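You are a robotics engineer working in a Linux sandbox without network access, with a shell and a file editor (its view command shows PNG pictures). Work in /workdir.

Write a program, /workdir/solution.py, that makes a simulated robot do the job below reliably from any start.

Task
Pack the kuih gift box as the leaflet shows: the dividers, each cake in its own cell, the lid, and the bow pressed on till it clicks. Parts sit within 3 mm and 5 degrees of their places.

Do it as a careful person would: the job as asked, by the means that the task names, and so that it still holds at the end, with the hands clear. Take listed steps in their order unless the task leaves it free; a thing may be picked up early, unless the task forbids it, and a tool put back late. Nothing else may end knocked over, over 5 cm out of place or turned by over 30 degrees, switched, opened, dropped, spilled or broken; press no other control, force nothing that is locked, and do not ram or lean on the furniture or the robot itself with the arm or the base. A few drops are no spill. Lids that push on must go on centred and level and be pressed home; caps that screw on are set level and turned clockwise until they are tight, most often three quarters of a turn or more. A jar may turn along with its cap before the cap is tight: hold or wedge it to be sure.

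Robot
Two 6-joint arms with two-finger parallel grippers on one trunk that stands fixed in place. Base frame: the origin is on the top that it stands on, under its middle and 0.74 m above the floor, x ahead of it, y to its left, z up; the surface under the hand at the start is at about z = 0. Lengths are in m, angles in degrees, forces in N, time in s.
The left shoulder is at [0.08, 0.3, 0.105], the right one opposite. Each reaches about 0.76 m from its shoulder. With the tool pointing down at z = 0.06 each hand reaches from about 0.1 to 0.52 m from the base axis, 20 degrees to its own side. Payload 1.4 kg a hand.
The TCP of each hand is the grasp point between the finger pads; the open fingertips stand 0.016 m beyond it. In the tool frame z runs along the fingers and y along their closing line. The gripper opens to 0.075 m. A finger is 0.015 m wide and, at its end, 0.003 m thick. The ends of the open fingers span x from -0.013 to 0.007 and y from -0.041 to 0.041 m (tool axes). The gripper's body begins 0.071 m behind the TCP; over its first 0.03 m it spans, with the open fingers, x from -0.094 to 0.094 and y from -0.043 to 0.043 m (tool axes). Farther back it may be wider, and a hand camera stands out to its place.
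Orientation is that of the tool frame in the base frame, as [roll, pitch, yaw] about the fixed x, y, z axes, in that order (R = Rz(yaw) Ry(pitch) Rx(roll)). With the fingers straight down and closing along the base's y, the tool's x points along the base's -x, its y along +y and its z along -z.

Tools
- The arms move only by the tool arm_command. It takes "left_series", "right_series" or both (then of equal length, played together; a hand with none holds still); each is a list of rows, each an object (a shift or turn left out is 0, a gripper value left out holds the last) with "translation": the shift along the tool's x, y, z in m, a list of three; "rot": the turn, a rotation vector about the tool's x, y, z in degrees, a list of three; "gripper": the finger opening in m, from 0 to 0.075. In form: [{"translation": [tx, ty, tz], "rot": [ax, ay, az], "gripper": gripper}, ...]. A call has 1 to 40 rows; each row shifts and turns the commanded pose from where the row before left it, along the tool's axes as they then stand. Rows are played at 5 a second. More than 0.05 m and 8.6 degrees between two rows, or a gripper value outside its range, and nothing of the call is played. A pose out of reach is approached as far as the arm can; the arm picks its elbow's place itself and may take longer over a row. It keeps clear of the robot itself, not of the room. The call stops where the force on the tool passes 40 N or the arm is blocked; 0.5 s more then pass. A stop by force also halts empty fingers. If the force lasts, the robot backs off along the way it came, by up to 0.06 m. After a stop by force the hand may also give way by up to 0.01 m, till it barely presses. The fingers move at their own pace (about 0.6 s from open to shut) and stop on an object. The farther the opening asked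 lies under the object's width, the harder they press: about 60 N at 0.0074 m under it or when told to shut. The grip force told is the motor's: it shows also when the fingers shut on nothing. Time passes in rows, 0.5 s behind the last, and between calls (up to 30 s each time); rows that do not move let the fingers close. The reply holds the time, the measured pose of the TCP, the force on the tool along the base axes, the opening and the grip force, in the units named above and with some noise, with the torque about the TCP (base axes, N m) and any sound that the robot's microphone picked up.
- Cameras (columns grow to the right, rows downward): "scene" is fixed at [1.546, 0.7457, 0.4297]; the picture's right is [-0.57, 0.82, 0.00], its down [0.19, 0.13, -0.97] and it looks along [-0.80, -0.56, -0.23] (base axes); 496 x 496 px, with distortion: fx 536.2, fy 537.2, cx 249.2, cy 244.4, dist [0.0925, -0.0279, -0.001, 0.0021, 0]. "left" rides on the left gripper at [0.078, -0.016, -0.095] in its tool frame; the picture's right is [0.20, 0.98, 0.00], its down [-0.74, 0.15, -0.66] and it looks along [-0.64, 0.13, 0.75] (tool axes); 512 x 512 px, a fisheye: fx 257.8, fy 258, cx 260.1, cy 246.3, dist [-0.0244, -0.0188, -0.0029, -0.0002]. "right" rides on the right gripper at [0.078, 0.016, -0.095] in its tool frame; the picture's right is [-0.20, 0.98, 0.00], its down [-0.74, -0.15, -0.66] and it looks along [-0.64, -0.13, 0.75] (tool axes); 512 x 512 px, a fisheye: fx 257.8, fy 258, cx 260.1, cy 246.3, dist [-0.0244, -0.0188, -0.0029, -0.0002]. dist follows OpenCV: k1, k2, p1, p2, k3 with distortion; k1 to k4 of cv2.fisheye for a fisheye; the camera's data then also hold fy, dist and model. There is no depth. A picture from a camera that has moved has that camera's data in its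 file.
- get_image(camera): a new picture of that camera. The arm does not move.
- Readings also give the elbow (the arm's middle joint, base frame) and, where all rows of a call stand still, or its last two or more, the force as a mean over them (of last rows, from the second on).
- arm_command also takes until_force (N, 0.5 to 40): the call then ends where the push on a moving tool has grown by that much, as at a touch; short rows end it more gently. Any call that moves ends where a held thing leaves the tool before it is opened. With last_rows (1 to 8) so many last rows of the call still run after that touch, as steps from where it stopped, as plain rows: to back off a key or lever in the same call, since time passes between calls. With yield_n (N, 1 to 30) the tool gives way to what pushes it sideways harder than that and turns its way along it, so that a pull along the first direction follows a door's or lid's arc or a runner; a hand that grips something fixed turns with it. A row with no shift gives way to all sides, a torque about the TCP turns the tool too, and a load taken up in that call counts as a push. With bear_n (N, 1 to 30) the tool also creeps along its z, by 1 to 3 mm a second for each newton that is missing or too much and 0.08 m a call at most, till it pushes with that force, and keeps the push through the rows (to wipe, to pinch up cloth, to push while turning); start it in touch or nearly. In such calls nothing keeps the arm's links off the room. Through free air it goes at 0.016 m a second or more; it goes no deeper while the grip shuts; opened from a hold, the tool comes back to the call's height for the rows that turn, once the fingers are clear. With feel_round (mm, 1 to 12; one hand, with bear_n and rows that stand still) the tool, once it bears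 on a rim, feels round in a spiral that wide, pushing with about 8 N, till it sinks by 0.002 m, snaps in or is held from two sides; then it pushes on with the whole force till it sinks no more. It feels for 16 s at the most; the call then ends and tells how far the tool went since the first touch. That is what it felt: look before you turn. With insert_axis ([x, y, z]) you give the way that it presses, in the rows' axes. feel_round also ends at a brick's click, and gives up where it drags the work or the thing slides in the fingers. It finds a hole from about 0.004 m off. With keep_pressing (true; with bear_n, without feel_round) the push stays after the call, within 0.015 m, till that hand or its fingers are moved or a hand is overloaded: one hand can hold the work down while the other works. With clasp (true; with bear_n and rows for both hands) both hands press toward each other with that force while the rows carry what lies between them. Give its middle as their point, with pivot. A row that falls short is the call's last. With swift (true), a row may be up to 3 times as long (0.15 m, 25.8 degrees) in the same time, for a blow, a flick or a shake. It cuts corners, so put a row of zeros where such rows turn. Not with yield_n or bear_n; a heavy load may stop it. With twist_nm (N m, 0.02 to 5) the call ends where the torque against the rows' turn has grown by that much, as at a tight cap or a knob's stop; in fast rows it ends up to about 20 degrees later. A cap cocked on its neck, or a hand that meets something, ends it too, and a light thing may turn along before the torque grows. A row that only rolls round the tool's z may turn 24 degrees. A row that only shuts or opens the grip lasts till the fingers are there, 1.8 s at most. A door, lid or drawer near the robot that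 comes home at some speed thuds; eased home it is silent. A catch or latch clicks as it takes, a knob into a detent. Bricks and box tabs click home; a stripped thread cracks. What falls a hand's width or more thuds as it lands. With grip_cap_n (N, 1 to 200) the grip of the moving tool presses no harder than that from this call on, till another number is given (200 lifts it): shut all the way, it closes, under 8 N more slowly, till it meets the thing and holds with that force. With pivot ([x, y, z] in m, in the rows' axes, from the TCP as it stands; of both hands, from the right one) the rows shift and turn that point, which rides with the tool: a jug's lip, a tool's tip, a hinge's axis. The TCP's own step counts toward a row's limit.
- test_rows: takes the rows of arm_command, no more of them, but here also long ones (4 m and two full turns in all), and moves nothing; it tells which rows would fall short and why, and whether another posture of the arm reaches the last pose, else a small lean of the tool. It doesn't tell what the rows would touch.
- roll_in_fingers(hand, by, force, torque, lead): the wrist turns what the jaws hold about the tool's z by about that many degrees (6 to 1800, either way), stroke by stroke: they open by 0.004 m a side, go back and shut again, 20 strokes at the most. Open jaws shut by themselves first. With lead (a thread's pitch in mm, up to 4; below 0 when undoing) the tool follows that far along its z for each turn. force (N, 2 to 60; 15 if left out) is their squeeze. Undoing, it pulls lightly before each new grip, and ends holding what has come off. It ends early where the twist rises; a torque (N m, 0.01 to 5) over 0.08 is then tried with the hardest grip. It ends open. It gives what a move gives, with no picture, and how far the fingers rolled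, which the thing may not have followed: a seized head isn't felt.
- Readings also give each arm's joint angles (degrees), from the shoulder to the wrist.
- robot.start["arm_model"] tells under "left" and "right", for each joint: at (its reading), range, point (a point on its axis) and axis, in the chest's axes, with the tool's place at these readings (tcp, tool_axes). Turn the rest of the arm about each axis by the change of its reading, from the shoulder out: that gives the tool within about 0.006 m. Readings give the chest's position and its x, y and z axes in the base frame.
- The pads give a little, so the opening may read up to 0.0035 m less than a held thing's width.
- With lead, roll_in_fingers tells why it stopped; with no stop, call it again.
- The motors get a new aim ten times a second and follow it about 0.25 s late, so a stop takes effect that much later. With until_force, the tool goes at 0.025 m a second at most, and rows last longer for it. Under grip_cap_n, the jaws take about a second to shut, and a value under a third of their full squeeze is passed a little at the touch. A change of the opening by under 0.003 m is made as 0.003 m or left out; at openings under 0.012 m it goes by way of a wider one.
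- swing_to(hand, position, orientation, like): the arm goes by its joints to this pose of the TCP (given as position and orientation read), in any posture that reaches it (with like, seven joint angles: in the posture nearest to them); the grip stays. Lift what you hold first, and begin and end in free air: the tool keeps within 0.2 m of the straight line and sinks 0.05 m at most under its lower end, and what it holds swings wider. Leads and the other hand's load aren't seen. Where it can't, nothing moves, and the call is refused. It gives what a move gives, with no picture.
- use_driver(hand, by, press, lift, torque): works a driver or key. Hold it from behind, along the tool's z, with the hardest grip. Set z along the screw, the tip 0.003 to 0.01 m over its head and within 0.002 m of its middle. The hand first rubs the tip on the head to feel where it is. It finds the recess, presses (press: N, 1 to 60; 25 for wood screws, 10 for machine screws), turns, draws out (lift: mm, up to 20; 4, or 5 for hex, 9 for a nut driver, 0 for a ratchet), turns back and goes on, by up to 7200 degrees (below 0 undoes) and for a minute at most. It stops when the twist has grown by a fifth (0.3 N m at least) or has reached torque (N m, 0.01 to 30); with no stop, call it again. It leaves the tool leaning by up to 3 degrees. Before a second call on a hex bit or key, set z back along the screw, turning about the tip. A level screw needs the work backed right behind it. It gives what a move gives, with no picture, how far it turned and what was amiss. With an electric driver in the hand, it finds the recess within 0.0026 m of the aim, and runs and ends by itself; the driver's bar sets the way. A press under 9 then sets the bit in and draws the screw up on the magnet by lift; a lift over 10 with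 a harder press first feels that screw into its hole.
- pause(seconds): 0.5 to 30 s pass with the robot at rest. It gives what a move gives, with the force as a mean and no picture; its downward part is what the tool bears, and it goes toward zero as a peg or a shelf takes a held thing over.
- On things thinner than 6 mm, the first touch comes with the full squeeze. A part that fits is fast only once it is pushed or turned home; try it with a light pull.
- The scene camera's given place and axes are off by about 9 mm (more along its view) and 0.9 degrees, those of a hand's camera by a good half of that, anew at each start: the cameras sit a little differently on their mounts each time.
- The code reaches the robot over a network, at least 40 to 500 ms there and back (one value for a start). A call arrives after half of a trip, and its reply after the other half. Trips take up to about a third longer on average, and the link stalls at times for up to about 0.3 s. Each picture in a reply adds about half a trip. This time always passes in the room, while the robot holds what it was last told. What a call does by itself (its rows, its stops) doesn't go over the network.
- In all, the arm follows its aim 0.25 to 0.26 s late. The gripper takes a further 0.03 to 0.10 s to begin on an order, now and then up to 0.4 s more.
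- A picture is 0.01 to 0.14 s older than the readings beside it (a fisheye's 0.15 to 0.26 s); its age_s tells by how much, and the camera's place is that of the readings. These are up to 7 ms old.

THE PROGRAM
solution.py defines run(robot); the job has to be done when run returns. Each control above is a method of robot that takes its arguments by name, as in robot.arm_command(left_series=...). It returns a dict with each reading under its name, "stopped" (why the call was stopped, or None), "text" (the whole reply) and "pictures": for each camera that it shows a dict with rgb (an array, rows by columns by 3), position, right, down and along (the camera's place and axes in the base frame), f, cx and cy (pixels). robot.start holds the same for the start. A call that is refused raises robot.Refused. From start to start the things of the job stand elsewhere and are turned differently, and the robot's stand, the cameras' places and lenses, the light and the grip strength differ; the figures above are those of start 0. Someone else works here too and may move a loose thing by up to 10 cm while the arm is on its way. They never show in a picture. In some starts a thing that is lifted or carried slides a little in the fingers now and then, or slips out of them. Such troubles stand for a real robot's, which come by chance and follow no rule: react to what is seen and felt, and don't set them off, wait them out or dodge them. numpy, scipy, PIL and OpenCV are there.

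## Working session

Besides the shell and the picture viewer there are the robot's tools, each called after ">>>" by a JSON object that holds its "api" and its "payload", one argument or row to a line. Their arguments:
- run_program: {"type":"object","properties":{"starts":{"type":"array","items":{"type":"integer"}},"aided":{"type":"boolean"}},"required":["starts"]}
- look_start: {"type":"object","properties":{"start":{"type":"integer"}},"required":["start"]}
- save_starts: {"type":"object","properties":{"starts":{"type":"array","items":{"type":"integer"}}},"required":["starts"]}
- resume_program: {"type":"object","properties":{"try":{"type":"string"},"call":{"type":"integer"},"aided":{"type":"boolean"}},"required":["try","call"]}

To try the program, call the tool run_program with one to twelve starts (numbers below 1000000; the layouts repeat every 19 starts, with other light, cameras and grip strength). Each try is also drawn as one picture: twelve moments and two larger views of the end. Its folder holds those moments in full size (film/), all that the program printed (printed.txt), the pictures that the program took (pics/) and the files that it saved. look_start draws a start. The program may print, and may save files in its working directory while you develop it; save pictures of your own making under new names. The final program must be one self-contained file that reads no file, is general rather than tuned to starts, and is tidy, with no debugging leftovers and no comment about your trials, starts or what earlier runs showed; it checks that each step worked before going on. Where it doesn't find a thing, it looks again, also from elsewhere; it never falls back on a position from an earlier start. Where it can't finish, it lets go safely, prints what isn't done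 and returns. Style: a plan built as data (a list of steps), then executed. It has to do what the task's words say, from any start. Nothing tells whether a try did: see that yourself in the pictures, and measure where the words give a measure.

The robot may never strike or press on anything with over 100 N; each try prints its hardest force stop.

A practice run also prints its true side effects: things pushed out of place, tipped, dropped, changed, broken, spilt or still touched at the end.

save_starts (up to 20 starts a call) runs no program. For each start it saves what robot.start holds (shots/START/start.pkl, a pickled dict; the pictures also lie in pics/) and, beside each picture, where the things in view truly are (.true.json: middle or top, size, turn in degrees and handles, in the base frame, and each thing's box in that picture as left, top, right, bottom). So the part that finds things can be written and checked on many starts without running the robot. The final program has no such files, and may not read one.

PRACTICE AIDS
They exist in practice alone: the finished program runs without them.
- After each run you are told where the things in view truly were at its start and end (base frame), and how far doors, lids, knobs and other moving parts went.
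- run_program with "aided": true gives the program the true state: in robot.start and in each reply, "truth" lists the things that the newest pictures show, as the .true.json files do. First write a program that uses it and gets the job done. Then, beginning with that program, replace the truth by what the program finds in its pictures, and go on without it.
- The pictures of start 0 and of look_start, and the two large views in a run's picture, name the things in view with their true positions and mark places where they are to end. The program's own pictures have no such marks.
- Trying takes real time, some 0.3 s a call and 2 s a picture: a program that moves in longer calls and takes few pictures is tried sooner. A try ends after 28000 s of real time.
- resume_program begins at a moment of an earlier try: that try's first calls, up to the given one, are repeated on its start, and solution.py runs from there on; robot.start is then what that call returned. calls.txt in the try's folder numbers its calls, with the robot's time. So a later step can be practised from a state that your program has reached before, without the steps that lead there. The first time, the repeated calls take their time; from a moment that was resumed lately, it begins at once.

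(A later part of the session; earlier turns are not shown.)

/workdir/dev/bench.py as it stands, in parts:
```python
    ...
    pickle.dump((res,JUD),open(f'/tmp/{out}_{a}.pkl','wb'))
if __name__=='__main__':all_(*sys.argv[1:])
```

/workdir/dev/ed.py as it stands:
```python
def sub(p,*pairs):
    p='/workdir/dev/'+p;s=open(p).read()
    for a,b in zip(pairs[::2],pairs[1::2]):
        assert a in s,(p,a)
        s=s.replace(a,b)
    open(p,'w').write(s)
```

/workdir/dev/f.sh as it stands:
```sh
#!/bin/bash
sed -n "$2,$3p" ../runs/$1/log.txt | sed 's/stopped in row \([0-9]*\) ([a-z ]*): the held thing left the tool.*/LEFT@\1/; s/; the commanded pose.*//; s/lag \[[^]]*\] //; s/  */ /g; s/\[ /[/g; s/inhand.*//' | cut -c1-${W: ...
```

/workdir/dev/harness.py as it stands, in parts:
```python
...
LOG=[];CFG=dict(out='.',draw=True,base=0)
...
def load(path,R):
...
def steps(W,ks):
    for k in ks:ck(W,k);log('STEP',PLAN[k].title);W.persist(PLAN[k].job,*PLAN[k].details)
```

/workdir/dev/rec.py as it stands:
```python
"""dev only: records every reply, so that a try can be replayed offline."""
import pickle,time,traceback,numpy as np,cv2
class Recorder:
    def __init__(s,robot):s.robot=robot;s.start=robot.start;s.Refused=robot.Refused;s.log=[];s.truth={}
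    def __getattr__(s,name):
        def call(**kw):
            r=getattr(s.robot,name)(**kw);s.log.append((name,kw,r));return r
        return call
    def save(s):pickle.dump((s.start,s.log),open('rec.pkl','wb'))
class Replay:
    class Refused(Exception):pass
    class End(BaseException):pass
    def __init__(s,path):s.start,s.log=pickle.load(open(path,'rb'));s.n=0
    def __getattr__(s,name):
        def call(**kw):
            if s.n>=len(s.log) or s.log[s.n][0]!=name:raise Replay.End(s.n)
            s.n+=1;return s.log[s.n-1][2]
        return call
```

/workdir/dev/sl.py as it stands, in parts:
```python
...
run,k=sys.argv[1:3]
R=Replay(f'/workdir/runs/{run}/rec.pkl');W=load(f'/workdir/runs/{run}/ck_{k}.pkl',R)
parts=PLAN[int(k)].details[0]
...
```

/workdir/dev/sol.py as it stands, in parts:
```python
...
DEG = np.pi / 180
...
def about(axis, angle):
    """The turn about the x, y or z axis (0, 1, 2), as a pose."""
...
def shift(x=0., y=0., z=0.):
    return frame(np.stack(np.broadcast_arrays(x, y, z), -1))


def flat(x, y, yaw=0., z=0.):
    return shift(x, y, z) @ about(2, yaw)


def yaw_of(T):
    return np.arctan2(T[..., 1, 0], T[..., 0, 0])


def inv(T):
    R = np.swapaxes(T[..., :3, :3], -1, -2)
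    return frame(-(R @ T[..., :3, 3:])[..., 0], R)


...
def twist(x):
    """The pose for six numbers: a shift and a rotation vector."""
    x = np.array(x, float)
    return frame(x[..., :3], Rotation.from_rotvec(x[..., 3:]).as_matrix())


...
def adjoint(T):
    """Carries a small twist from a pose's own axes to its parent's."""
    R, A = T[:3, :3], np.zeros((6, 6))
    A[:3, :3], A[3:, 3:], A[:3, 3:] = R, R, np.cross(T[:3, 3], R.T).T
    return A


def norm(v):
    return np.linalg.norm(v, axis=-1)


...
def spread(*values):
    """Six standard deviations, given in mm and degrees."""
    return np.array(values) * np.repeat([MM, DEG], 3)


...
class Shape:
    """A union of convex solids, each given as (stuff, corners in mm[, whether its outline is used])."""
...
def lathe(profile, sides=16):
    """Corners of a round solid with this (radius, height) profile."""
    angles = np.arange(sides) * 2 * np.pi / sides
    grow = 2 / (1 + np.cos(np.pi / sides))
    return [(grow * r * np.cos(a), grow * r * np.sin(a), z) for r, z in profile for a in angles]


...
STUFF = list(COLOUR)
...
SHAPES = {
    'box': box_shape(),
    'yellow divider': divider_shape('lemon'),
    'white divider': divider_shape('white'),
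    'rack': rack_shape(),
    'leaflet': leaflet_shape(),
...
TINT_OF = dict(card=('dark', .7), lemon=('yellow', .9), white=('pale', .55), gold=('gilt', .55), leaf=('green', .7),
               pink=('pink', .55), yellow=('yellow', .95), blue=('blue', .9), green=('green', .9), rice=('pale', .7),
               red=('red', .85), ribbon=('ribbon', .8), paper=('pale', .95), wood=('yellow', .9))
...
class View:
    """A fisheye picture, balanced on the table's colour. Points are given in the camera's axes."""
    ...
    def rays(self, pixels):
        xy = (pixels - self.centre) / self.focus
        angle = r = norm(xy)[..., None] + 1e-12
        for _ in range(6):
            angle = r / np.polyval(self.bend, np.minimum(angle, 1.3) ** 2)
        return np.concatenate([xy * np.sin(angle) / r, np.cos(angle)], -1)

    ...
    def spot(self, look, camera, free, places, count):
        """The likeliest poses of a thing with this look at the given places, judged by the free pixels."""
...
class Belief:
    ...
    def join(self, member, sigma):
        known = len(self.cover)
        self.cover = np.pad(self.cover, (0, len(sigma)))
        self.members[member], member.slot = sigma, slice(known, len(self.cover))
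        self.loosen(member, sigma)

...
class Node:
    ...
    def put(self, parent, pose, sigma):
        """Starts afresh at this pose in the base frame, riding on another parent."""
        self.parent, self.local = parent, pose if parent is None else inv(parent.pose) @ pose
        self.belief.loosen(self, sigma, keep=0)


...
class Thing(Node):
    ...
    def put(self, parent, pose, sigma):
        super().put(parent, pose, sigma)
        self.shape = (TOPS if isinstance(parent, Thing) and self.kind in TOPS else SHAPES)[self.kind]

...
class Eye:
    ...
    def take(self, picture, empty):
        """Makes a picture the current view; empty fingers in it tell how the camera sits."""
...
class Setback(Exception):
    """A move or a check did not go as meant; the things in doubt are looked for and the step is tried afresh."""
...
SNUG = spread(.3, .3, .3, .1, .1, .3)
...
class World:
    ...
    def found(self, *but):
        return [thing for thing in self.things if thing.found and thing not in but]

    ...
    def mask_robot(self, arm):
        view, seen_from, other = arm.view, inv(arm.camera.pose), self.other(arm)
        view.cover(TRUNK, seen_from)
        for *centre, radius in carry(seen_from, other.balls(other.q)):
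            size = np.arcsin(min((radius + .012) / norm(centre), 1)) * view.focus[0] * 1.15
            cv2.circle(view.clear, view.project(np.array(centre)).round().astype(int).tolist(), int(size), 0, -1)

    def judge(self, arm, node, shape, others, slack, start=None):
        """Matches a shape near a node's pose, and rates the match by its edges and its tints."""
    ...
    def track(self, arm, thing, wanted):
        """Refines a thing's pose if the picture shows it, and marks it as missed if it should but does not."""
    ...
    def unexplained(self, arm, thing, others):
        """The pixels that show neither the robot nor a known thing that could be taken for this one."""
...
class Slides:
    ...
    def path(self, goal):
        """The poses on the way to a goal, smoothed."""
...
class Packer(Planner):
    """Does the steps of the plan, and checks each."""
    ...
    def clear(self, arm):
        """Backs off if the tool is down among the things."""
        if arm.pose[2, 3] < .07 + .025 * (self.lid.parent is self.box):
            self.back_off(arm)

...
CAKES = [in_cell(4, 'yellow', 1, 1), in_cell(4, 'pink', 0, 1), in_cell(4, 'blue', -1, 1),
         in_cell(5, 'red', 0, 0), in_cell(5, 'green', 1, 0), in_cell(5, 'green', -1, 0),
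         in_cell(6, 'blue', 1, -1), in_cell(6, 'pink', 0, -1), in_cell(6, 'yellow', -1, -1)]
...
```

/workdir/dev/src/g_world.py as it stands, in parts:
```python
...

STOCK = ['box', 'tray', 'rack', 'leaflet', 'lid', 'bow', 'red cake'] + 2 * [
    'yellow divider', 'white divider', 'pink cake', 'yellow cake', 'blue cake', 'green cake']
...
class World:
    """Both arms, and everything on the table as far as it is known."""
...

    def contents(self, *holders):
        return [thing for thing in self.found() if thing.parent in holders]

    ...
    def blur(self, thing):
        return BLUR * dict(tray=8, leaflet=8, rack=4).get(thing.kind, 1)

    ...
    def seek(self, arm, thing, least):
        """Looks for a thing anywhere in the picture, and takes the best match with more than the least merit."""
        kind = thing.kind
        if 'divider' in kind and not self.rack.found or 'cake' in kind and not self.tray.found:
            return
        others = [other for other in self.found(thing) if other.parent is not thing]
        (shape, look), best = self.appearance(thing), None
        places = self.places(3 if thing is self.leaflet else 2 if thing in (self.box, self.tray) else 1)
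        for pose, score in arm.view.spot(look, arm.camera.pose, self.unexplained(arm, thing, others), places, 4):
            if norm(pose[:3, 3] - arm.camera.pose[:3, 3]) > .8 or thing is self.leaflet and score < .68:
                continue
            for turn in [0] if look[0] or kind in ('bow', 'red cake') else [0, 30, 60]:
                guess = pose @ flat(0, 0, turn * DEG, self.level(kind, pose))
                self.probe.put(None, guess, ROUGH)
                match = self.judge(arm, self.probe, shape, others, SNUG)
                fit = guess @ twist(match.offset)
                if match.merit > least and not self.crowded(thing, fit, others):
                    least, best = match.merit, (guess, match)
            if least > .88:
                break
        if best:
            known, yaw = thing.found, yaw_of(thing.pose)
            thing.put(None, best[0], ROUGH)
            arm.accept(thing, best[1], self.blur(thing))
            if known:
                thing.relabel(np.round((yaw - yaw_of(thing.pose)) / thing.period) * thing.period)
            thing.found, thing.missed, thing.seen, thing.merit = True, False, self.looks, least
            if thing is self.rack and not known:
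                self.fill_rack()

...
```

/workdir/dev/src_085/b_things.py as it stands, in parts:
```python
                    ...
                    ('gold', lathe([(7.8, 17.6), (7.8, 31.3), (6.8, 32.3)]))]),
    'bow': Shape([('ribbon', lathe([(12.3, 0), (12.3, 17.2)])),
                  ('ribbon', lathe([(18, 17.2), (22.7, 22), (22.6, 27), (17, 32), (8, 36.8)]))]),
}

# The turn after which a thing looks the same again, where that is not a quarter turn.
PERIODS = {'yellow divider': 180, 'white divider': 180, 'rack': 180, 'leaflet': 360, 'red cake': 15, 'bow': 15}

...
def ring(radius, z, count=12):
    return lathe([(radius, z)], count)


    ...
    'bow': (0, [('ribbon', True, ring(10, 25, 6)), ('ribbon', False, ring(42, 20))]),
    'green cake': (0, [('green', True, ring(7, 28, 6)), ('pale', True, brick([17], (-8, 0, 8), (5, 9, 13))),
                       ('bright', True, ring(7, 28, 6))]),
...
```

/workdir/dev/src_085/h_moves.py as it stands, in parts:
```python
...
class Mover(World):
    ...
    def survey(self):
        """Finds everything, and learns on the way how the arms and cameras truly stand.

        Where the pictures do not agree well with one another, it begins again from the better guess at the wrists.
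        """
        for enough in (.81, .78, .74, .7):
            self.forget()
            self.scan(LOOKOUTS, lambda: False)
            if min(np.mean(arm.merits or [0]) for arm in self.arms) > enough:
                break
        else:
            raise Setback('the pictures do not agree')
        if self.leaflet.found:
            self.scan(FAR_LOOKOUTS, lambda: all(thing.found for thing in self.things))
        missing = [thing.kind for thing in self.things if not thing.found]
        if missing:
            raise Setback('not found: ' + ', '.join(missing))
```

View /workdir/dev/v.png

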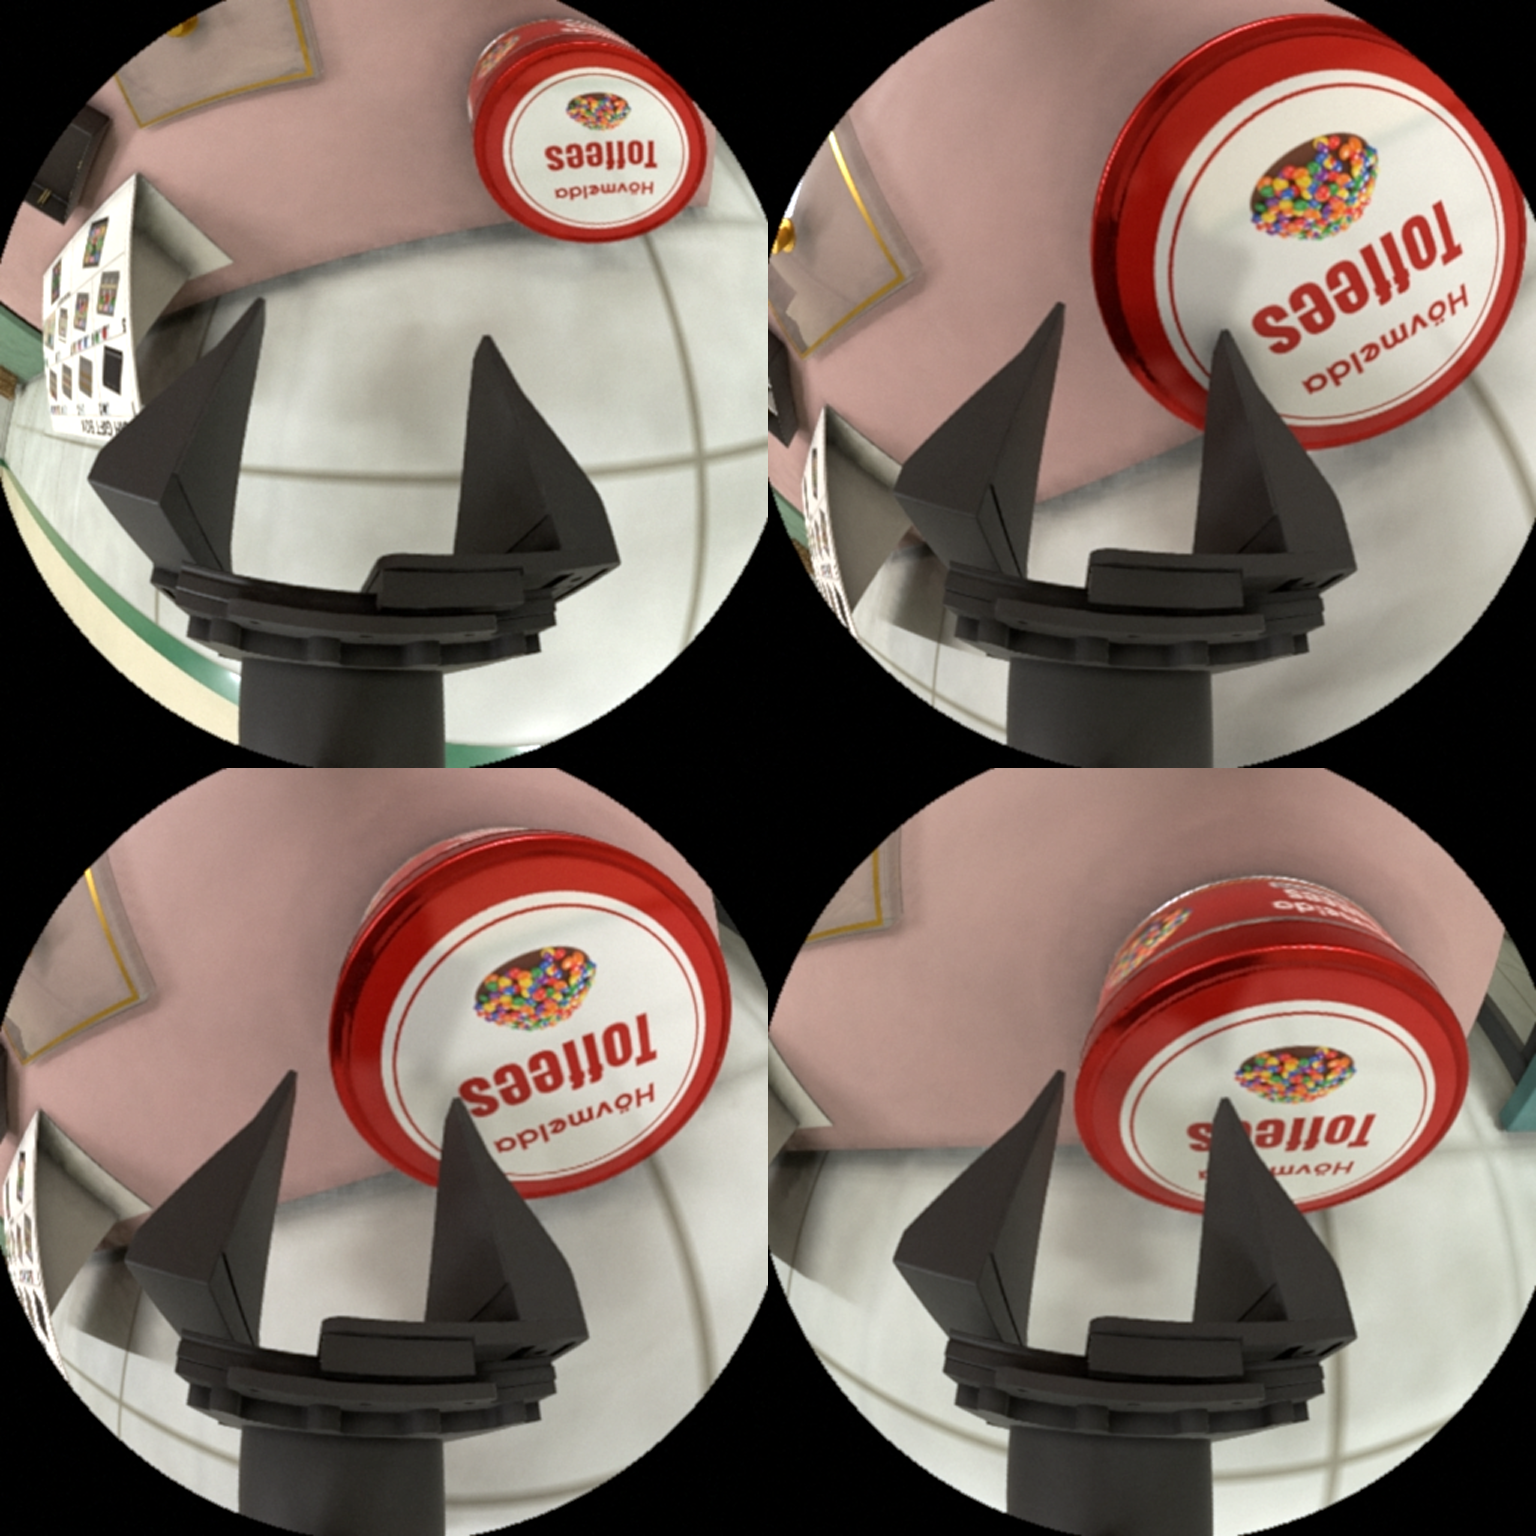

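```bash
cd /workdir/dev; cat > tin2.py <<'E'
from sol import *
import pickle
from scipy.optimize import least_squares
K=pickle.load(open('/tmp/tin.pkl','rb'))
def view(k):
    v=View.__new__(View);v.image,pose,v.focus,v.centre,v.bend,_=K[k];return v,pose
# hand-picked from the montage (px at scale 1.5): label edge and outer rim
lab={77:[(1155-768,260),(1340-768,70),(1505-768,230),(1330-768,425),(1200-768,140)],78:[(381,1050-768),(540,890-768),(713,1020-768),(550,1178-768),(430,940-768)],79:[(1128-768,1110-768),(1290-768,1000-768),(1438-768,1100-768),(1290-768,1203-768),(1170-768,1040-768)]}
rim={77:[(1092-768,260),(1330-768,450),(1525-768,240)],78:[(330,1050-768),(540,1197-768),(731,1010-768)],79:[(1076-768,1110-768),(1290-768,1217-768),(1468-768,1080-768)]}
foot={79:[(1270-768,876-768),(1180-768,895-768),(1360-768,900-768)]}
def on(k,px,h):
    v,pose=view(k);r=v.rays((np.array(px)+.5)/1.5-.5)@pose[:3,:3].T;return pose[:3,3]+r*((h-pose[2,3])/r[:,2:])
def res(p):
    x,y,h,r,R,Rf=p;o=[]
    for k in lab:o+=list(norm(on(k,lab[k],h)[:,:2]-[x,y])-r)+list(norm(on(k,rim[k],h-.005)[:,:2]-[x,y])-R)
    o+=list(norm(on(79,foot[79],0.003)[:,:2]-[x,y])-Rf)
    return np.array(o)*1e3
s=least_squares(res,[.37,.53,.08,.07,.09,.09]);print((s.x*1e3).round(1),s.fun.round(1))
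print(inv(K[79][5])@np.r_[s.x[:2],0,1])
v,pose=view(78);print(v.image[int((900-768)/1.5),int(650/1.5)],v.image[int((1050-768)/1.5),int(365/1.5)],v.image[int((1050-768)/1.5),int(430/1.5)])
E
python3 tin2.py
```

```text
[309.  499.5  81.2  74.7  97.4  94.4] [ 0.  -1.3 -1.6 -0.9  0.2 -2.6  4.2 -0.5  1.1  1.2  2.6 -2.8  3.3 -2.2
  0.8 -2.3 -1.7  2.   0.  -5.   3.  -2.5  7.8 -2.5 -1.2 -0.5  1.8]
[-1.25466680e-01 -6.51121557e-01 -5.53863148e-04  1.00000000e+00]
[177.88461   40.909092  28.333332] [130.92307    15.151515    6.6666665] [173.61537 171.21211 161.66666]
```

```bash
cd /workdir/dev; python3 - <<'E'
from ed import sub
sub('src/b_things.py',"""    'bow': Shape([('ribbon', lathe([(12.3, 0), (12.3, 17.2)])),
                  ('ribbon', lathe([(18, 17.2), (22.7, 22), (22.6, 27), (17, 32), (8, 36.8)]))]),
""","""    'bow': Shape([('ribbon', lathe([(12.3, 0), (12.3, 17.2)])),
                  ('ribbon', lathe([(18, 17.2), (22.7, 22), (22.6, 27), (17, 32), (8, 36.8)]))]),
    'tin': Shape([('red', lathe([(94, 0), (97, 60), (97, 77), (92, 81)], 24)),
                  ('white', lathe([(75, 81), (75, 81.3)], 24))]),
""","""'red cake': 15, 'bow': 15}""","""'red cake': 15, 'bow': 15,
           'tin': 15}""",
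"""    'green cake': (0, [('green', True""","""    'tin': (0, [('red', True, ring(86, 81, 24)), ('pale', True, ring(63, 81)), ('red', False, ring(160, 50, 24))]),
    'green cake': (0, [('green', True""")
sub('src/g_world.py',"""STOCK = ['box', 'tray', 'rack', 'leaflet', 'lid', 'bow', 'red cake'] + 2 * [""","""STOCK = ['box', 'tray', 'rack', 'leaflet', 'lid', 'bow', 'tin', 'red cake'] + 2 * [""",
"dict(tray=8, leaflet=8, rack=4)","dict(tin=20, tray=8, leaflet=8, rack=4)",
"""2 if thing in (self.box, self.tray) else 1)""","""2 if kind in ('box', 'tray', 'tin') else 1)""",
"""[0] if look[0] or kind in ('bow', 'red cake') else [0, 30, 60]""","""[0] if look[0] or thing.period < 45 * DEG else [0, 30, 60]""",
"""    def contents(self, *holders):""","""    def unfound(self):
        \"\"\"What the job needs and no picture has shown yet; the tin is only in the way, if it is there at all.\"\"\"
        return [thing.kind for thing in self.things if not thing.found and thing.kind != 'tin']

    def contents(self, *holders):""")
sub('src/h_moves.py',"""lambda: all(thing.found for thing in self.things))
        missing = [thing.kind for thing in self.things if not thing.found]
        if missing:
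            raise Setback('not found: ' + ', '.join(missing))""","""lambda: not self.unfound())
        if self.unfound():
            raise Setback('not found: ' + ', '.join(self.unfound()))""")
E
python3 build.py; cat > sv.py <<'E'
"""sv.py RUN...: replays the survey of each try from the start with the current code."""
from harness import *
os.makedirs('/tmp/rp',exist_ok=True)
old=World.look
def look(W,arm,*w):
    r=old(W,arm,*w);t=W.things[6]
    if t.found and t.latest.length if hasattr(t,'latest') else t.found:out.append('%d:%s%.2f'%(W.looks,'' if t.seen==W.looks else '-',t.merit))
    return r
World.look=look
for run in sys.argv[1:]:
    R=Replay(f'/workdir/runs/{run}/rec.pkl');W=Packer(R);CFG.update(base=0,out='/tmp/rp',draw=len(sys.argv)==2);out=[];LOG.clear()
    try:steps(W,[0,1]);e='ok'
    except (Replay.End,Setback) as x:e=repr(x)
    t=W.things[6]
    print(run,e,W.looks,t.found and (inv(W.leaflet.pose)@t.pose)[:2,3]*1e3,t.found and t.pose[:2,3]*1e3,' '.join(out),'rc',(inv(W.tray.pose)@W.things[7].pose)[:2,3]*1e3,[round(np.mean(a.merits or [0]),2) for a in W.arms],flush=True)
E
ls -d ../runs/08[0-8]*/rec.pkl | wc -l; for r in ../runs/08[1-8]*/; do s=${r##*start}; s=${s%/}; l=$((s%19)); case $l in 2|7|14|16|18|3|5) echo -n "$(basename $r)($l) ";; esac; done; echo; time python3 sv.py 088_start130
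```

```text
30
081_start111(16) 081_start113(18) 082_start116(2) 082_start117(3) 082_start119(5) 082_start121(7) 083_start116(2) 085_start116(2) 088_start128(14) 088_start130(16) 088_start132(18) 
RESURVEY [np.float64(0.8), np.float64(0.86)] [-3.   0.2 -0.8] [ 1.5  0.8 -1.6]
088_start130 End(57) 25 [-114.6 -650.1] [302.9 490.6] 1:0.84 5:0.87 7:0.74 8:0.81 9:0.76 15:0.88 17:0.79 18:0.73 19:0.81 25:0.85 rc [673.4 -86.2] [np.float64(0.84), np.float64(0.87)]
real	0m22.385s
user	0m22.186s
sys	0m0.359s
```

```bash
cd /workdir/dev; export OMP_NUM_THREADS=1; (python3 sv.py 081_start111 081_start113 082_start116 082_start117 082_start119 082_start121 088_start128 088_start132 > /tmp/a.txt &  python3 sv.py 088_start120 088_start129 088_start131 085_start122 085_start123 085_start124 085_start125 085_start126 > /tmp/b.txt; wait); cat /tmp/a.txt /tmp/b.txt | sed 's/np.float64//g' | cut -c1-220
```

```text
RESURVEY [(0.78), (0.84)] [-3.4  0.1 -1. ] [ 1.6  0.6 -1.7]
081_start111 ok 34 [-113.5 -648.6] [302.4 488.9] 1:0.88 5:0.86 7:0.74 8:0.82 9:0.74 15:0.87 17:0.76 18:0.77 19:0.80 25:0.84 27:0.86 28:0.83 31:0.72 33:0.73 rc [-65.5  88.2] [(0.85), (0.84)]
081_start113 ok 9 False False  rc [66.6 67.1] [(0.88), (0.86)]
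RESURVEY [(0.76), (0.87)] [-1.4  0.7  2.9] [ 0.3 -0.6 -0.5]
082_start116 ok 18 [-255.4 -720.9] [303.4 481.8] 1:0.86 6:0.72 7:0.78 8:0.79 15:0.68 16:0.80 17:0.80 rc [66.9 64.1] [(0.84), (0.86)]
082_start117 ok 9 False False  rc [ 66.7 -65.8] [(0.87), (0.82)]
RESURVEY [(0.88), (0.77)] [ 1.  -1.1  0.1] [-0.9  0.2 -1.4]
082_start119 End(25) 10 False False  rc [0. 0.] [(0.0), (0.0)]
082_start121 ok 10 False False  rc [65.5 66.2] [(0.89), (0.85)]
RESURVEY [(0.86), (0.8)] [ 2.6 -1.   2.4] [ 3.9  0.1 -0.4]
088_start128 ok 20 False False  rc [ 67.1 -66.1] [(0.88), (0.82)]
088_start132 ok 10 False False  rc [66.4 66.4] [(0.88), (0.87)]
088_start120 ok 9 False False  rc [ 66.  -66.2] [(0.89), (0.85)]
088_start129 ok 9 False False  rc [ 66.5 -66.1] [(0.88), (0.85)]
088_start131 End(11) 4 False False  rc [ 65.6 -65.2] [(0.83), (0.0)]
085_start122 ok 10 False False  rc [67.  66.4] [(0.9), (0.85)]
085_start123 ok 9 False False  rc [ 65.9 -65.9] [(0.89), (0.86)]
085_start124 ok 9 False False  rc [ 67.6 -65.6] [(0.86), (0.87)]
085_start125 ok 10 False False  rc [ 66.1 -66.2] [(0.87), (0.83)]
085_start126 ok 10 False False  rc [ 66.2 -66. ] [(0.87), (0.85)]
```

```bash
cd /workdir/dev; W=110 ./f.sh 088_start131 1 18; python3 - <<'E'
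import pickle,numpy as np,cv2,json
for i in range(19):
    s=pickle.load(open(f'../shots/{i}/start.pkl','rb'));p=s['pictures']['scene'];rgb=p['rgb'].astype(float)
    m=((rgb[...,0]>2*rgb[...,1])&(rgb[...,0]>2.2*rgb[...,2])&(rgb[...,0]>60)).astype('uint8');m=cv2.morphologyEx(m,cv2.MORPH_CLOSE,np.ones((9,9)))
    n,l,st,c=cv2.connectedComponentsWithStats(m);k=st[1:,4].argmax()+1 if n>1 else 0
    if n<2 or st[k,4]<330:continue
    r=np.array(p['right'])*(c[k,0]-p['cx'])/p['f']+np.array(p['down'])*(c[k,1]-p['cy'])/p['f']+np.array(p['along'])
    x=np.array(p['position'])+r*(.05-p['position'][2])/r[2]
    tr=json.load(open(f'../shots/{i}/pics/000_scene.true.json'));tr=tr if isinstance(tr,list) else tr.get('things',tr)
    print(i,st[k,4],x[:2].round(2),[ (t['name'],np.round(t['centre'][:2],2).tolist()) for t in tr if 'lid' in t['name']])
E
```

```text
CK 0 0
STEP lift the hands
 1 t2 l 9 p [275. 299.5 322.3] F [0.3 -1.7 -0.1] w75.1 g0.1 miss [-2.2 0.7 2.6] 0.7
 2 t5 r 9 p [275.5 -251.9 319.9] F [1.9 -1.1 5.5] w75.1 g0.0 miss [2.9 2.9 0.3] 0.5
CK 1 2
STEP find everything
 3 t7 l 3 p [277.1 300.5 320.1] F [-1. -0.4 -2.6] w75.1 g0.1 miss [-0.1 0.8 0.4] 0.2
look 1 left 
 5 t12 l 10 p [282.5 130.6 253.4] F [-0.9 1.7 -2.2] w50.0 g0.0 miss [-0.5 -1.5 -1.9] 0.5
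look 2 left 
 7 t18 l 8 p [292. 122.9 330.8] F [1.6 -0.3 2.1] w14.9 g0.0 miss [-1.8 0.5 1.8] 0.5
look 3 left 
 9 t23 l 12 p [333.9 352.3 254.6] F [-1.1 -1.1 -1.8] w74.5 g0.0 miss [2.2 2.1 0.1] 0.5
look 4 left 
 11 t28 l 8 p [251.5 299.3 330.8] F [0.2 1.6 0.9] w74.5 g0.1 miss [0.8 -1.9 1.5] 0.7
 12 t29 r 4 p [277.2 -299.3 320.2] F [-0.1 1.6 -2.1] w75.1 g0.1 miss [-0. 0.4 0.5] 0.4
look 5 right 
 14 t34 r 10 p [281.8 -136. 253.8] F [0.1 -1.3 -0.2] w50.0 g0.0 miss [-1.3 -0.9 -1. ] 0.3
2 485 [0.3  0.45] [('clear lid', [0.32, 0.09])]
3 1540 [ 1.09 -0.28] [('clear lid', [0.76, -0.15])]
5 686 [ 0.94 -0.31] [('clear lid', [0.7, -0.2])]
6 897 [ 1.05 -0.36] [('clear lid', [0.82, -0.21])]
7 1001 [0.96 0.26] [('clear lid', [0.76, 0.37])]
11 383 [ 1.01 -0.32] [('clear lid', [0.81, -0.17])]
13 1090 [ 1.03 -0.3 ] [('clear lid', [0.76, -0.25])]
14 952 [ 1.   -0.38] [('clear lid', [0.8, -0.1])]
16 575 [0.25 0.53] [('clear lid', [0.33, 0.16])]
18 399 [1.02 0.25] [('clear lid', [0.74, 0.21])]
```

```bash
cd /workdir/dev; cat score.py; python3 - <<'E'
import pickle
s,log=pickle.load(open('../runs/088_start129/rec.pkl','rb'))
print(log[-1][2]['truth'][:3])
E
grep -h "SITS.*cake" ../runs/088_start129/log.txt | cut -c1-80
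```

```text
import numpy as np
CELLS={'yellow tapioca':[(1,1),(-1,-1)],'pink':[(0,1),(0,-1)],'blue':[(-1,1),(1,-1)],'green':[(1,0),(-1,0)],'red':[(0,0)]}
def score(tr):
    g=lambda n:[t for t in tr if n in t['name']]
    box=g('gift box')[0];best=None
    for q in (0,90):
        a=np.radians(box['yaw']+q);R=np.array([[np.cos(a),np.sin(a)],[-np.sin(a),np.cos(a)]]);out=[]
        def put(t,places,z,period,turn=0):
            p=R@(np.array(t['centre'][:2])-box['centre'][:2])*1e3
            e=min(np.linalg.norm(np.r_[p-pl,t['centre'][2]*1e3-z]) for pl in places)
            ang=abs((t['yaw']-box['yaw']-q-turn+period/2)%period-period/2) if period else 0
            out.append((t['name'][0]+t['name'].split()[-1][0],e,max(ang,t.get('tilt',0))))
        for t in g('yellow div'):put(t,[(0,30.5),(0,-30.5)],17,180)
        for t in g('white div'):put(t,[(30.5,0),(-30.5,0)],17,180,90)
        for n,c in CELLS.items():
            for t in g(n):put(t,np.array(c)*61,19 if n=='red' else 20,0 if n=='red' else 90)
        for t in g('lid'):put(t,[(0,0)],42,90)
        for t in g('bow'):put(t,[(0,0)],61,0)
        if best is None or sum(o[1] for o in out)<sum(o[1] for o in best):best=out
    w=max(best,key=lambda o:o[1]);v=max(best,key=lambda o:o[2])
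    return 'SCORE %d parts, worst %s %.1f mm, %s %.0f deg | '%(len(best),w[0],w[1],v[0],v[2])+' '.join('%.1f'%o[1] for o in best)
[{'name': 'gift box', 'centre': [0.451, -0.091, 0.019], 'size': [0.186, 0.186, 0.038], 'yaw': -23.0, 'tilt': 0, 'foot_top_z': [0.0, 0.038]}, {'name': 'yellow divider', 'centre': [0.423, -0.079, 0.017], 'size': [0.179, 0.003, 0.022], 'yaw': 67.0, 'tilt': 0, 'foot_top_z': [0.006, 0.028]}, {'name': 'yellow divider', 'centre': [0.479, -0.103, 0.017], 'size': [0.179, 0.003, 0.022], 'yaw': 67.0, 'tilt': 0, 'foot_top_z': [0.006, 0.028]}]
SITS yellow cake True [-0.2  1.  -0.1] 0.0 0.1
SITS pink cake False [-1.8  2.3 -0. ] 0.1 -0.1
SITS pink cake False [-1.9  2.3  0. ] 0.1 -0.1
SITS pink cake True [-0.1  1.2 -0. ] 0.0 -0.1
SITS blue cake False [-0.7  4.4 -2.3] 0.4 0.1
SITS blue cake False [-0.7  4.6 -2.2] 0.4 0.1
SITS blue cake False [-1.1  3.6 -1.6] 0.4 0.2
SITS blue cake True [ 1.4 -0.  -0.1] 0.0 -0.1
SITS red cake True [-0.2  0.5 -0.1] 0.0 -29.9
SITS green cake True [-0.6 -1.  -0.1] 0.0 -0.0
SITS green cake True [-0.3  0.7 -0. ] 0.0 0.1
SITS blue cake True [-0.7 -0.2 -0. ] 0.0 -0.1
SITS pink cake True [-0.3 -0.7 -0. ] 0.0 0.2
SITS yellow cake True [ 0.1  0.1 -0. ] 0.0 0.1
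SITS yellow cake True [-0.7  1.3  0.4] 0.2 0.2
SITS pink cake True [-0.4  1.2  0.3] 0.1 0.1
SITS blue cake True [ 1.5  0.4 -0. ] 0.0 -0.2
SITS red cake True [ 0.7  0.8 -0.4] 0.0 -29.9
SITS green cake True [-0.  -0.9  0.2] 0.0 0.1
SITS green cake True [-0.2  1.1  0. ] 0.0 -0.1
SITS blue cake True [-0.3  0.   0.1] 0.0 -0.1
SITS pink cake True [-0.4 -0.9  0.1] 0.0 0.4
SITS yellow cake True [-0.  -0.2 -0. ] 0.0 0.1
```

```bash
cd /workdir/dev; cat > acc.py <<'E'
from harness import *
import glob
D=[];T=[]
for run in sys.argv[1:]:
    R=Replay(f'{run}/rec.pkl')
    if not os.path.exists(f'{run}/ck_28.pkl'):continue
    W=load(f'{run}/ck_28.pkl',R);tr=R.log[-1][2]['truth'];del R
    box=[t for t in tr if t['name']=='gift box'][0]
    yaw=box['yaw']*DEG;yaw+=np.round((yaw_of(W.box.pose)-yaw)/(np.pi/2))*np.pi/2
    B=flat(*box['centre'][:2],yaw);E=[];Q=[];P_=[]
    for part in CAKES:
        c=[(inv(B)@np.r_[t['centre'],1])[:2]-part.place[:2,3] for t in tr if 'cake' in t['name']];c=min(c,key=norm)
        if norm(c)>.01:continue
        E.append((inv(W.box.pose)@W.packed[part].pose)[:2,3]-part.place[:2,3]);Q.append(c);P_.append(part.place[:2,3])
    E,Q,P_=map(np.array,(E,Q,P_));d=Q-E
    rot=(P_[:,0]*d[:,1]-P_[:,1]*d[:,0]).sum()/(P_**2).sum()
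    rest=d-d.mean(0)-rot*P_[:,::-1]*[-1,1]
    print(run[-12:],'common',d.mean(0)*1e3,'rot %.2f'%(rot/DEG),'rest %.2f'%(rest.std()*1e3),'max est %.1f true %.1f'%(norm(E).max()*1e3,norm(Q).max()*1e3));D.append(np.r_[d.mean(0)*1e3,rot/DEG,rest.std()*1e3])
print(np.sqrt((np.array(D)**2).mean(0)).round(2).tolist())
E
python3 acc.py ../runs/085_* ../runs/088_* ../runs/082_*
```

```text
085_start116 common [0.1 0.5] rot 0.39 rest 0.35 max est 1.2 true 1.8
085_start122 common [0.2 0.4] rot 0.01 rest 0.40 max est 0.9 true 1.7
085_start123 common [ 0.1 -0.4] rot -0.22 rest 0.35 max est 1.0 true 1.9
085_start124 common [0.3 0.3] rot -0.50 rest 0.30 max est 1.0 true 1.7
085_start125 common [0.4 0.3] rot -0.22 rest 0.41 max est 1.6 true 2.5
085_start126 common [0.4 0.3] rot 0.01 rest 0.29 max est 1.5 true 2.0
085_start127 common [-0.3 -0.1] rot 0.69 rest 0.29 max est 1.5 true 2.2
088_start120 common [-0.3 -0.6] rot -0.33 rest 0.26 max est 1.2 true 1.9
088_start128 common [-0.7 -0.3] rot -0.35 rest 0.26 max est 1.1 true 2.2
088_start129 common [0.2 0.3] rot 0.58 rest 0.32 max est 1.5 true 2.7
088_start130 common [0.1 0.1] rot 0.34 rest 0.39 max est 1.1 true 1.4
088_start131 common [0.8 0. ] rot -0.33 rest 0.47 max est 1.2 true 2.5
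088_start132 common [ 0.2 -0.4] rot -0.38 rest 0.18 max est 1.5 true 1.5
082_start118 common [ 0.8 -0.1] rot -0.05 rest 0.36 max est 1.4 true 2.1
082_start119 common [0.2 0.2] rot -0.15 rest 0.39 max est 0.9 true 1.3
082_start121 common [0.3 0.3] rot 0.33 rest 0.31 max est 1.0 true 1.4
[0.4, 0.32, 0.36, 0.34]
```

```bash
cd /workdir/dev; grep -h DROP ../runs/084_start118/log.txt ../runs/086_start124/log.txt ../runs/087_start122/log.txt | cut -c1-150; ls ../runs/084_start118/*.pkl | tr '\n' ' ' | sed 's#../runs/084_start118/##g'; cat src/d_belief.py | sed -n '1,95p'
```

```text
DROP 0 blue cake [0.383, 0.043, 0.022] 96.0 90 box [66.3  9.  21.6] tray [-165.4   27.9]
DROP 1 red cake [0.464, 0.064, 0.022] 78.0 123 box [-15.  -11.1  21.6] tray [-246.6    7.4]
DROP 2 green cake [0.317, 0.067, 0.024] -132.0 16 box [131.9 -15.6  23.8] tray [-99.6   3.8]
DROP 3 green cake [0.317, 0.067, 0.024] -132.0 16 box [131.9 -15.6  23.7] tray [-99.6   3.8]
DROP 4 blue cake [0.383, 0.043, 0.022] 96.0 90 box [66.2  9.2 21.8] tray [-165.5   28.1]
DROP 5 pink cake [0.394, 0.099, 0.022] 63.0 90 box [ 54.6 -46.7  21.7] tray [-176.8  -27.8]
DROP 6 yellow cake [0.516, 0.101, 0.022] -81.0 90 box [-67.4 -47.1  21.7] tray [-298.8  -29.2]
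DROP 0 pink cake [0.328, 0.129, 0.024] -170.0 13 box [ 30.2 116.8  24. ] tray [-119.8  -23.5]
DROP 1 blue cake [0.277, 0.034, 0.046] -174.0 0 box [-55.2 182.6  46.1] tray [-61.9  67.4]
DROP 2 red cake [0.455, 0.114, 0.019] 32.0 180 box [-5.2 -6.  19. ] tray [-245.5    0.9]
DROP 3 green cake [0.384, 0.107, 0.022] 8.0 90 box [-0.6 65.2 22. ] tray [-174.1    2.6]
DROP 5 blue cake [0.421, 0.108, 0.042] -106.0 0 box [-5.7 28.5 42. ] tray [-211.1    4.3]
DROP 6 pink cake [0.518, 0.128, 0.022] -82.0 90 box [ -1.8 -70.5  22. ] tray [-309.4   -8.3]
DROP 7 yellow cake [0.346, 0.038, 0.016] -76.0 90 box [-62.5 114.   16.1] tray [-131.1   68.5]
DROP 0 red cake [0.267, 0.138, 0.017] -109.0 0 box [187.   76.5  16.8] tray [ 55.1 -78.9]
DROP 1 green cake [0.294, 0.19, 0.014] -86.0 0 box [129.4  65.8  13.9] tray [  78.9 -132.4]
DROP 2 green cake [0.349, 0.374, 0.022] -21.0 90 box [-49.5  -4.1  22. ] tray [ 188.5 -290. ]
DROP 3 blue cake [0.24, 0.227, 0.016] -45.0 90 box [133.4   0.4  16. ] tray [ 141.5 -113.2]
DROP 4 pink cake [0.275, 0.22, 0.032] -73.0 61 box [117.4  32.3  31.9] tray [ 114.2 -136.2]
DROP 5 yellow cake [0.35, 0.254, 0.042] -128.0 87 box [44.4 70.5 41.9] tray [  94.1 -216.1]
ck_d0_0.pkl ck_d0_1.pkl ck_d0_2.pkl ck_d1_0.pkl ck_d1_1.pkl ck_d1_2.pkl ck_d2_0.pkl ck_d2_1.pkl ck_d2_2.pkl ck_d3_0.pkl ck_d3_1.pkl ck_d3_2.pkl ck_d4_0.pkl ck_d4_1.pkl ck_d4_2.pkl ck_d5_0.pkl ck_d5_1.pkl ck_d5_2.pkl ck_d6_0.pkl ck_d6_1.pkl ck_d6_2.pkl ck_end.pkl d0_0.pkl d0_1.pkl d0_2.pkl d1_0.pkl d1_1.pkl d1_2.pkl d2_0.pkl d2_1.pkl d2_2.pkl d3_0.pkl d3_1.pkl d3_2.pkl d4_0.pkl d4_1.pkl d4_2.pkl d5_0.pkl d5_1.pkl d5_2.pkl d6_0.pkl d6_1.pkl d6_2.pkl rec.pkl # ---------------------------------------------------------------- what is known

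class Belief:
    """One Kalman filter over the errors of both arms, their cameras and the places of all things."""

    def __init__(self):
        self.cover, self.members = np.zeros((0, 0)), {}

    def join(self, member, sigma):
        known = len(self.cover)
        self.cover = np.pad(self.cover, (0, len(sigma)))
        self.members[member], member.slot = sigma, slice(known, len(self.cover))
        self.loosen(member, sigma)

    def forget(self):
        """Doubts everything again as at the start."""
        for member, sigma in self.members.items():
            member.forget()
            self.loosen(member, sigma, keep=0)

    def loosen(self, member, sigma, keep=1.):
        """Adds doubt to a member's part of the state; keep is how much of the old error lasts."""
        self.cover[member.slot] *= keep
        self.cover[:, member.slot] *= keep
        self.cover[member.slot, member.slot] += covariance(sigma)

    def fuse(self, J, weight, pull):
        """Takes in a measurement of J @ state that is given in information form."""
        PJ = self.cover @ J.T
        gain = PJ @ np.linalg.inv(np.eye(len(J)) + weight @ J @ PJ)
        self.cover = self.cover - gain @ weight @ PJ.T
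        self.cover = (self.cover + self.cover.T) / 2
        for member in self.members:
            member.correct(gain[member.slot] @ pull)


class Node:
    """A pose that is held relative to a parent node (None: the robot's base frame)."""

    def __init__(self, belief, parent, local, sigma):
        self.belief, self.parent, self.local, self.first = belief, parent, local, (parent, local)
        belief.join(self, sigma)

    @property
    def pose(self):
        return self.local if self.parent is None else self.parent.pose @ self.local

    def jacobian(self):
        """How the node moves, as a twist in the base frame, with each number of the filter's state."""
        J = np.zeros((6, len(self.belief.cover))) if self.parent is None else self.parent.jacobian()
        J[:, self.slot] += adjoint(self.pose)
        return J

    def correct(self, change):
        self.local = self.local @ twist(change)

    def forget(self):
        self.parent, self.local = self.first

    def relabel(self, turn):
        """Turns the node's axes about their z, as a symmetric thing allows."""
        cover, A = self.belief.cover, adjoint(about(2, -turn))
        self.local = self.local @ about(2, turn)
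        cover[self.slot] = A @ cover[self.slot]
        cover[:, self.slot] = cover[:, self.slot] @ A.T

    def put(self, parent, pose, sigma):
        """Starts afresh at this pose in the base frame, riding on another parent."""
        self.parent, self.local = parent, pose if parent is None else inv(parent.pose) @ pose
        self.belief.loosen(self, sigma, keep=0)


class Chain:
    """An arm's nominal kinematics, in closed form and for stacks of poses.

    Joints: heading, shoulder (from upright), elbow (from straight), wrist pitch, wrist yaw, roll.
    """

    def __init__(self, model, chest):
        joints = [0, 1, 3, 4, 5, 6]
        points, axes = np.array(model['point'])[joints] + chest, np.array(model['axis'])[joints]
        tool = frame(np.array(model['tcp']) + chest, np.array(model['tool_axes']).T)
        wrist = points[5] + axes[5] * ((points[4] - points[5]) @ axes[5])
        self.base = points[0] * [1, 1, 0]
        self.shoulder = np.array([norm((points[1] - points[0])[:2]), points[1, 2]])
        self.lengths = norm(np.diff([*points[1:4], wrist], axis=0))
        self.tip = (tool[:3, 3] - wrist) @ tool[:3, :3]
        sense = np.sign([axes[0, 2], 1, 1, 1, axes[4] @ tool[:3, 0], axes[5] @ tool[:3, 2]])
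        travel = (np.array(model['range']).T - model['at'])[:, joints] * DEG
        self.low, self.high = np.sort(self.joints(tool) + sense * travel, axis=0)

    def joints(self, tool):
        """The joint angles for a tool pose; the elbow is straight (0) where it is out of reach."""
        wrist = tool[..., :3, 3] - tool[..., :3, :3] @ self.tip - self.base
        heading = np.arctan2(wrist[..., 1], wrist[..., 0])
```

```bash
cd /workdir/dev; cat > fall.py <<'E'
from harness import *
import glob
T084={0:([.383,.043,.022],96,90),1:([.464,.064,.022],78,123),2:([.317,.067,.024],-132,16),5:([.394,.099,.022],63,90),6:([.516,.101,.022],-81,90)}
def cases():
    for run in ('084_start118','086_start124','087_start122'):
        for f in sorted(glob.glob(f'/workdir/runs/{run}/d?_?.pkl')):
            n,j=int(f[-7]),int(f[-5])
            if run[:3]=='084' and (n not in T084 or j==2):continue
            d=pickle.load(open(f,'rb'))
            tr=T084[n] if run[:3]=='084' else (d[3]['centre'],d[3]['yaw'],d[3]['tilt'])
            class R:start=d[2]
            W=load(f.replace('/d%d'%n,'/ck_d%d'%n),R);arm=W.arms[d[0]=='right'];thing=W.things[d[1]]
            yield f'{run[:3]}_{n}_{j}',W,arm,thing,d[2],tr
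MID=shift(z=.014)
ATT=[(tilt,about(2,a)@about(0,tilt*DEG)) for tilt,count in ((0,1),(30,6),(60,10),(90,12),(120,10),(150,6),(180,1)) for a in np.arange(count)*2*np.pi/count]
def search(W,arm,thing):
    others=W.found(thing);shape=SHAPES[thing.kind];free=W.unexplained(arm,thing,others)
    places=W.places(1);places=places[norm(places-thing.pose[:2,3])<.12];out=[]
    for tint in {TINT_OF[STUFF[s]][0] for s in shape.stuff}:
        look=0,[(tint,True,ring(5,24,4)),(tint,False,ring(33,20))]
        for pose,score in arm.view.spot(look,arm.camera.pose,free,places,3):
            for tilt,att in ATT:
                for spin in np.arange(0,thing.period-.01,30*DEG):
                    R=att@about(2,spin);guess=shift(*pose[:2,3],.024)@R@inv(MID)
                    W.probe.put(None,guess,adjoint(MID)*spread(7,7,7,11,11,11))
                    m=W.judge(arm,W.probe,shape,others,SNUG)
                    out.append((m.merit,m.fit,m.area,m.length,score,guess@twist(m.offset)@MID))
    return out
if __name__=='__main__':
    k,n=map(int,sys.argv[1].split('/'));res={}
    for i,(name,W,arm,thing,reply,tr) in enumerate(cases()):
        if i%n!=k:continue
        arm.take(reply['pictures'][arm.side],True);W.looks+=1;W.mask_robot(arm)
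        for t in W.found(thing):W.track(arm,t,False)
        t0=time.time();out=search(W,arm,thing);res[name]=(thing.kind,tr,out)
        b=max(out,key=lambda o:o[1]*(o[2]>300)) if out else None
        print(name,thing.kind,tr[2],len(out),'%.0fs'%(time.time()-t0),b and '%.2f %.2f a%d l%d s%.2f err %s tilt %.0f'%(*b[:5],(b[5][:3,3]-tr[0])*1e3,np.arccos(b[5][2,2])/DEG),flush=True)
    pickle.dump(res,open(f'/tmp/fall{k}.pkl','wb'))
E
export OMP_NUM_THREADS=1; (python3 fall.py 0/2 > /tmp/a.txt 2>&1 & python3 fall.py 1/2 > /tmp/b.txt 2>&1; wait); sort /tmp/a.txt /tmp/b.txt
```

```text
084_0_0 blue cake 90 552 22s 0.93 3.05 a2269 l300 s0.77 err [-0.5  3.   1.6] tilt 92
084_0_1 blue cake 90 552 22s 0.94 3.08 a2230 l298 s0.73 err [-0.7  2.9  1.4] tilt 90
084_1_0 red cake 123 0 0s None
084_1_1 red cake 123 46 2s 0.46 1.41 a1598 l140 s0.49 err [-7.1  1.5 10.6] tilt 41
084_2_0 green cake 16 828 26s 0.91 3.05 a2442 l256 s0.70 err [ 0.1  0.8 -1.8] tilt 16
084_2_1 green cake 16 828 28s 0.95 3.08 a2166 l252 s0.71 err [ 1.4 -0.3 -0.9] tilt 26
084_5_0 pink cake 90 276 10s 0.88 2.80 a2622 l136 s0.59 err [ 2.9  1.2 -2.2] tilt 93
084_5_1 pink cake 90 276 9s 0.85 3.02 a2477 l186 s0.60 err [ 1.   2.3 -0.4] tilt 90
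084_6_0 yellow cake 90 414 12s 0.00 2.87 a956 l52 s0.76 err [28.2  0.6 -8.5] tilt 56
084_6_1 yellow cake 90 414 13s 0.90 2.87 a2046 l94 s0.78 err [ 4.8  1.6 -5.3] tilt 4
086_0_0 pink cake 13 138 4s 0.80 3.19 a1587 l110 s0.83 err [14.2 -3.3  1. ] tilt 116
086_0_1 pink cake 13 138 4s 0.78 2.74 a1885 l158 s0.83 err [12.  -0.6  2.7] tilt 60
086_1_0 blue cake 0 690 23s 0.88 2.89 a2537 l292 s0.79 err [ 4.3  5.4 -2.4] tilt 3
086_1_1 blue cake 0 690 24s 0.77 2.38 a1651 l292 s0.53 err [ 21.4   7.2 -12.1] tilt 136
086_2_0 red cake 180 46 2s 0.35 0.92 a1923 l108 s0.67 err [-1.7 25.7  4.1] tilt 179
086_2_1 red cake 180 92 3s 0.32 1.07 a1439 l94 s0.66 err [-23.4   9.7   2.7] tilt 59
086_3_0 green cake 90 828 28s 0.90 3.07 a2254 l198 s0.81 err [3.1 3.6 2.2] tilt 90
086_3_1 green cake 90 828 29s 0.94 3.15 a2310 l168 s0.76 err [ 5.2  3.  -1.1] tilt 90
086_5_0 blue cake 0 690 26s 0.79 2.42 a2335 l326 s0.55 err [ 6.9  3.4 -5.5] tilt 175
086_5_1 blue cake 0 690 26s 0.90 2.97 a2596 l334 s0.70 err [ 5.4  1.7 -1.4] tilt 1
086_6_0 pink cake 90 276 9s 0.88 3.01 a2680 l196 s0.66 err [0.1 4.4 4.3] tilt 90
086_6_1 pink cake 90 276 9s 0.89 3.01 a2501 l192 s0.65 err [0.4 3.8 3.9] tilt 91
086_7_0 yellow cake 90 414 14s 0.91 2.94 a2333 l194 s0.78 err [3.3 3.  0.1] tilt 89
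086_7_1 yellow cake 90 276 10s 0.93 2.95 a2245 l142 s0.84 err [ 4.   2.2 -1.5] tilt 89
087_0_0 red cake 0 46 1s 0.94 3.07 a1480 l140 s0.83 err [ 1.1  4.4 -1.7] tilt 4
087_0_1 red cake 0 46 1s 0.93 3.03 a1681 l146 s0.83 err [-0.4  5.3 -1.8] tilt 26
087_1_0 green cake 0 828 27s 0.92 2.98 a2735 l184 s0.84 err [-1.8  5.1  3.4] tilt 7
087_1_1 green cake 0 828 28s 0.91 3.01 a2288 l214 s0.84 err [1.7 3.1 1.8] tilt 11
087_2_0 green cake 90 414 15s 0.93 3.20 a2040 l188 s0.72 err [0.8 3.1 3. ] tilt 93
087_2_1 green cake 90 276 11s 0.95 3.16 a2178 l172 s0.81 err [1.2 4.7 2. ] tilt 91
087_3_0 blue cake 90 552 19s 0.95 3.06 a1621 l246 s0.83 err [0.  4.6 4.2] tilt 91
087_3_1 blue cake 90 552 19s 0.94 3.11 a2025 l274 s0.82 err [0.3 4.5 2.8] tilt 91
087_4_0 pink cake 61 138 4s 0.73 2.66 a1568 l154 s0.83 err [-2.1  0.7 -8.2] tilt 95
087_4_1 pink cake 61 276 8s 0.89 2.96 a2129 l178 s0.65 err [ 1.6  4.4 -1.8] tilt 116
087_5_0 yellow cake 87 414 12s 0.00 3.05 a1029 l42 s0.75 err [ 21.4   3.4 -26.5] tilt 88
087_5_1 yellow cake 87 414 13s 0.89 2.87 a2084 l108 s0.74 err [-25.2 -11.9 -19. ] tilt 1
```

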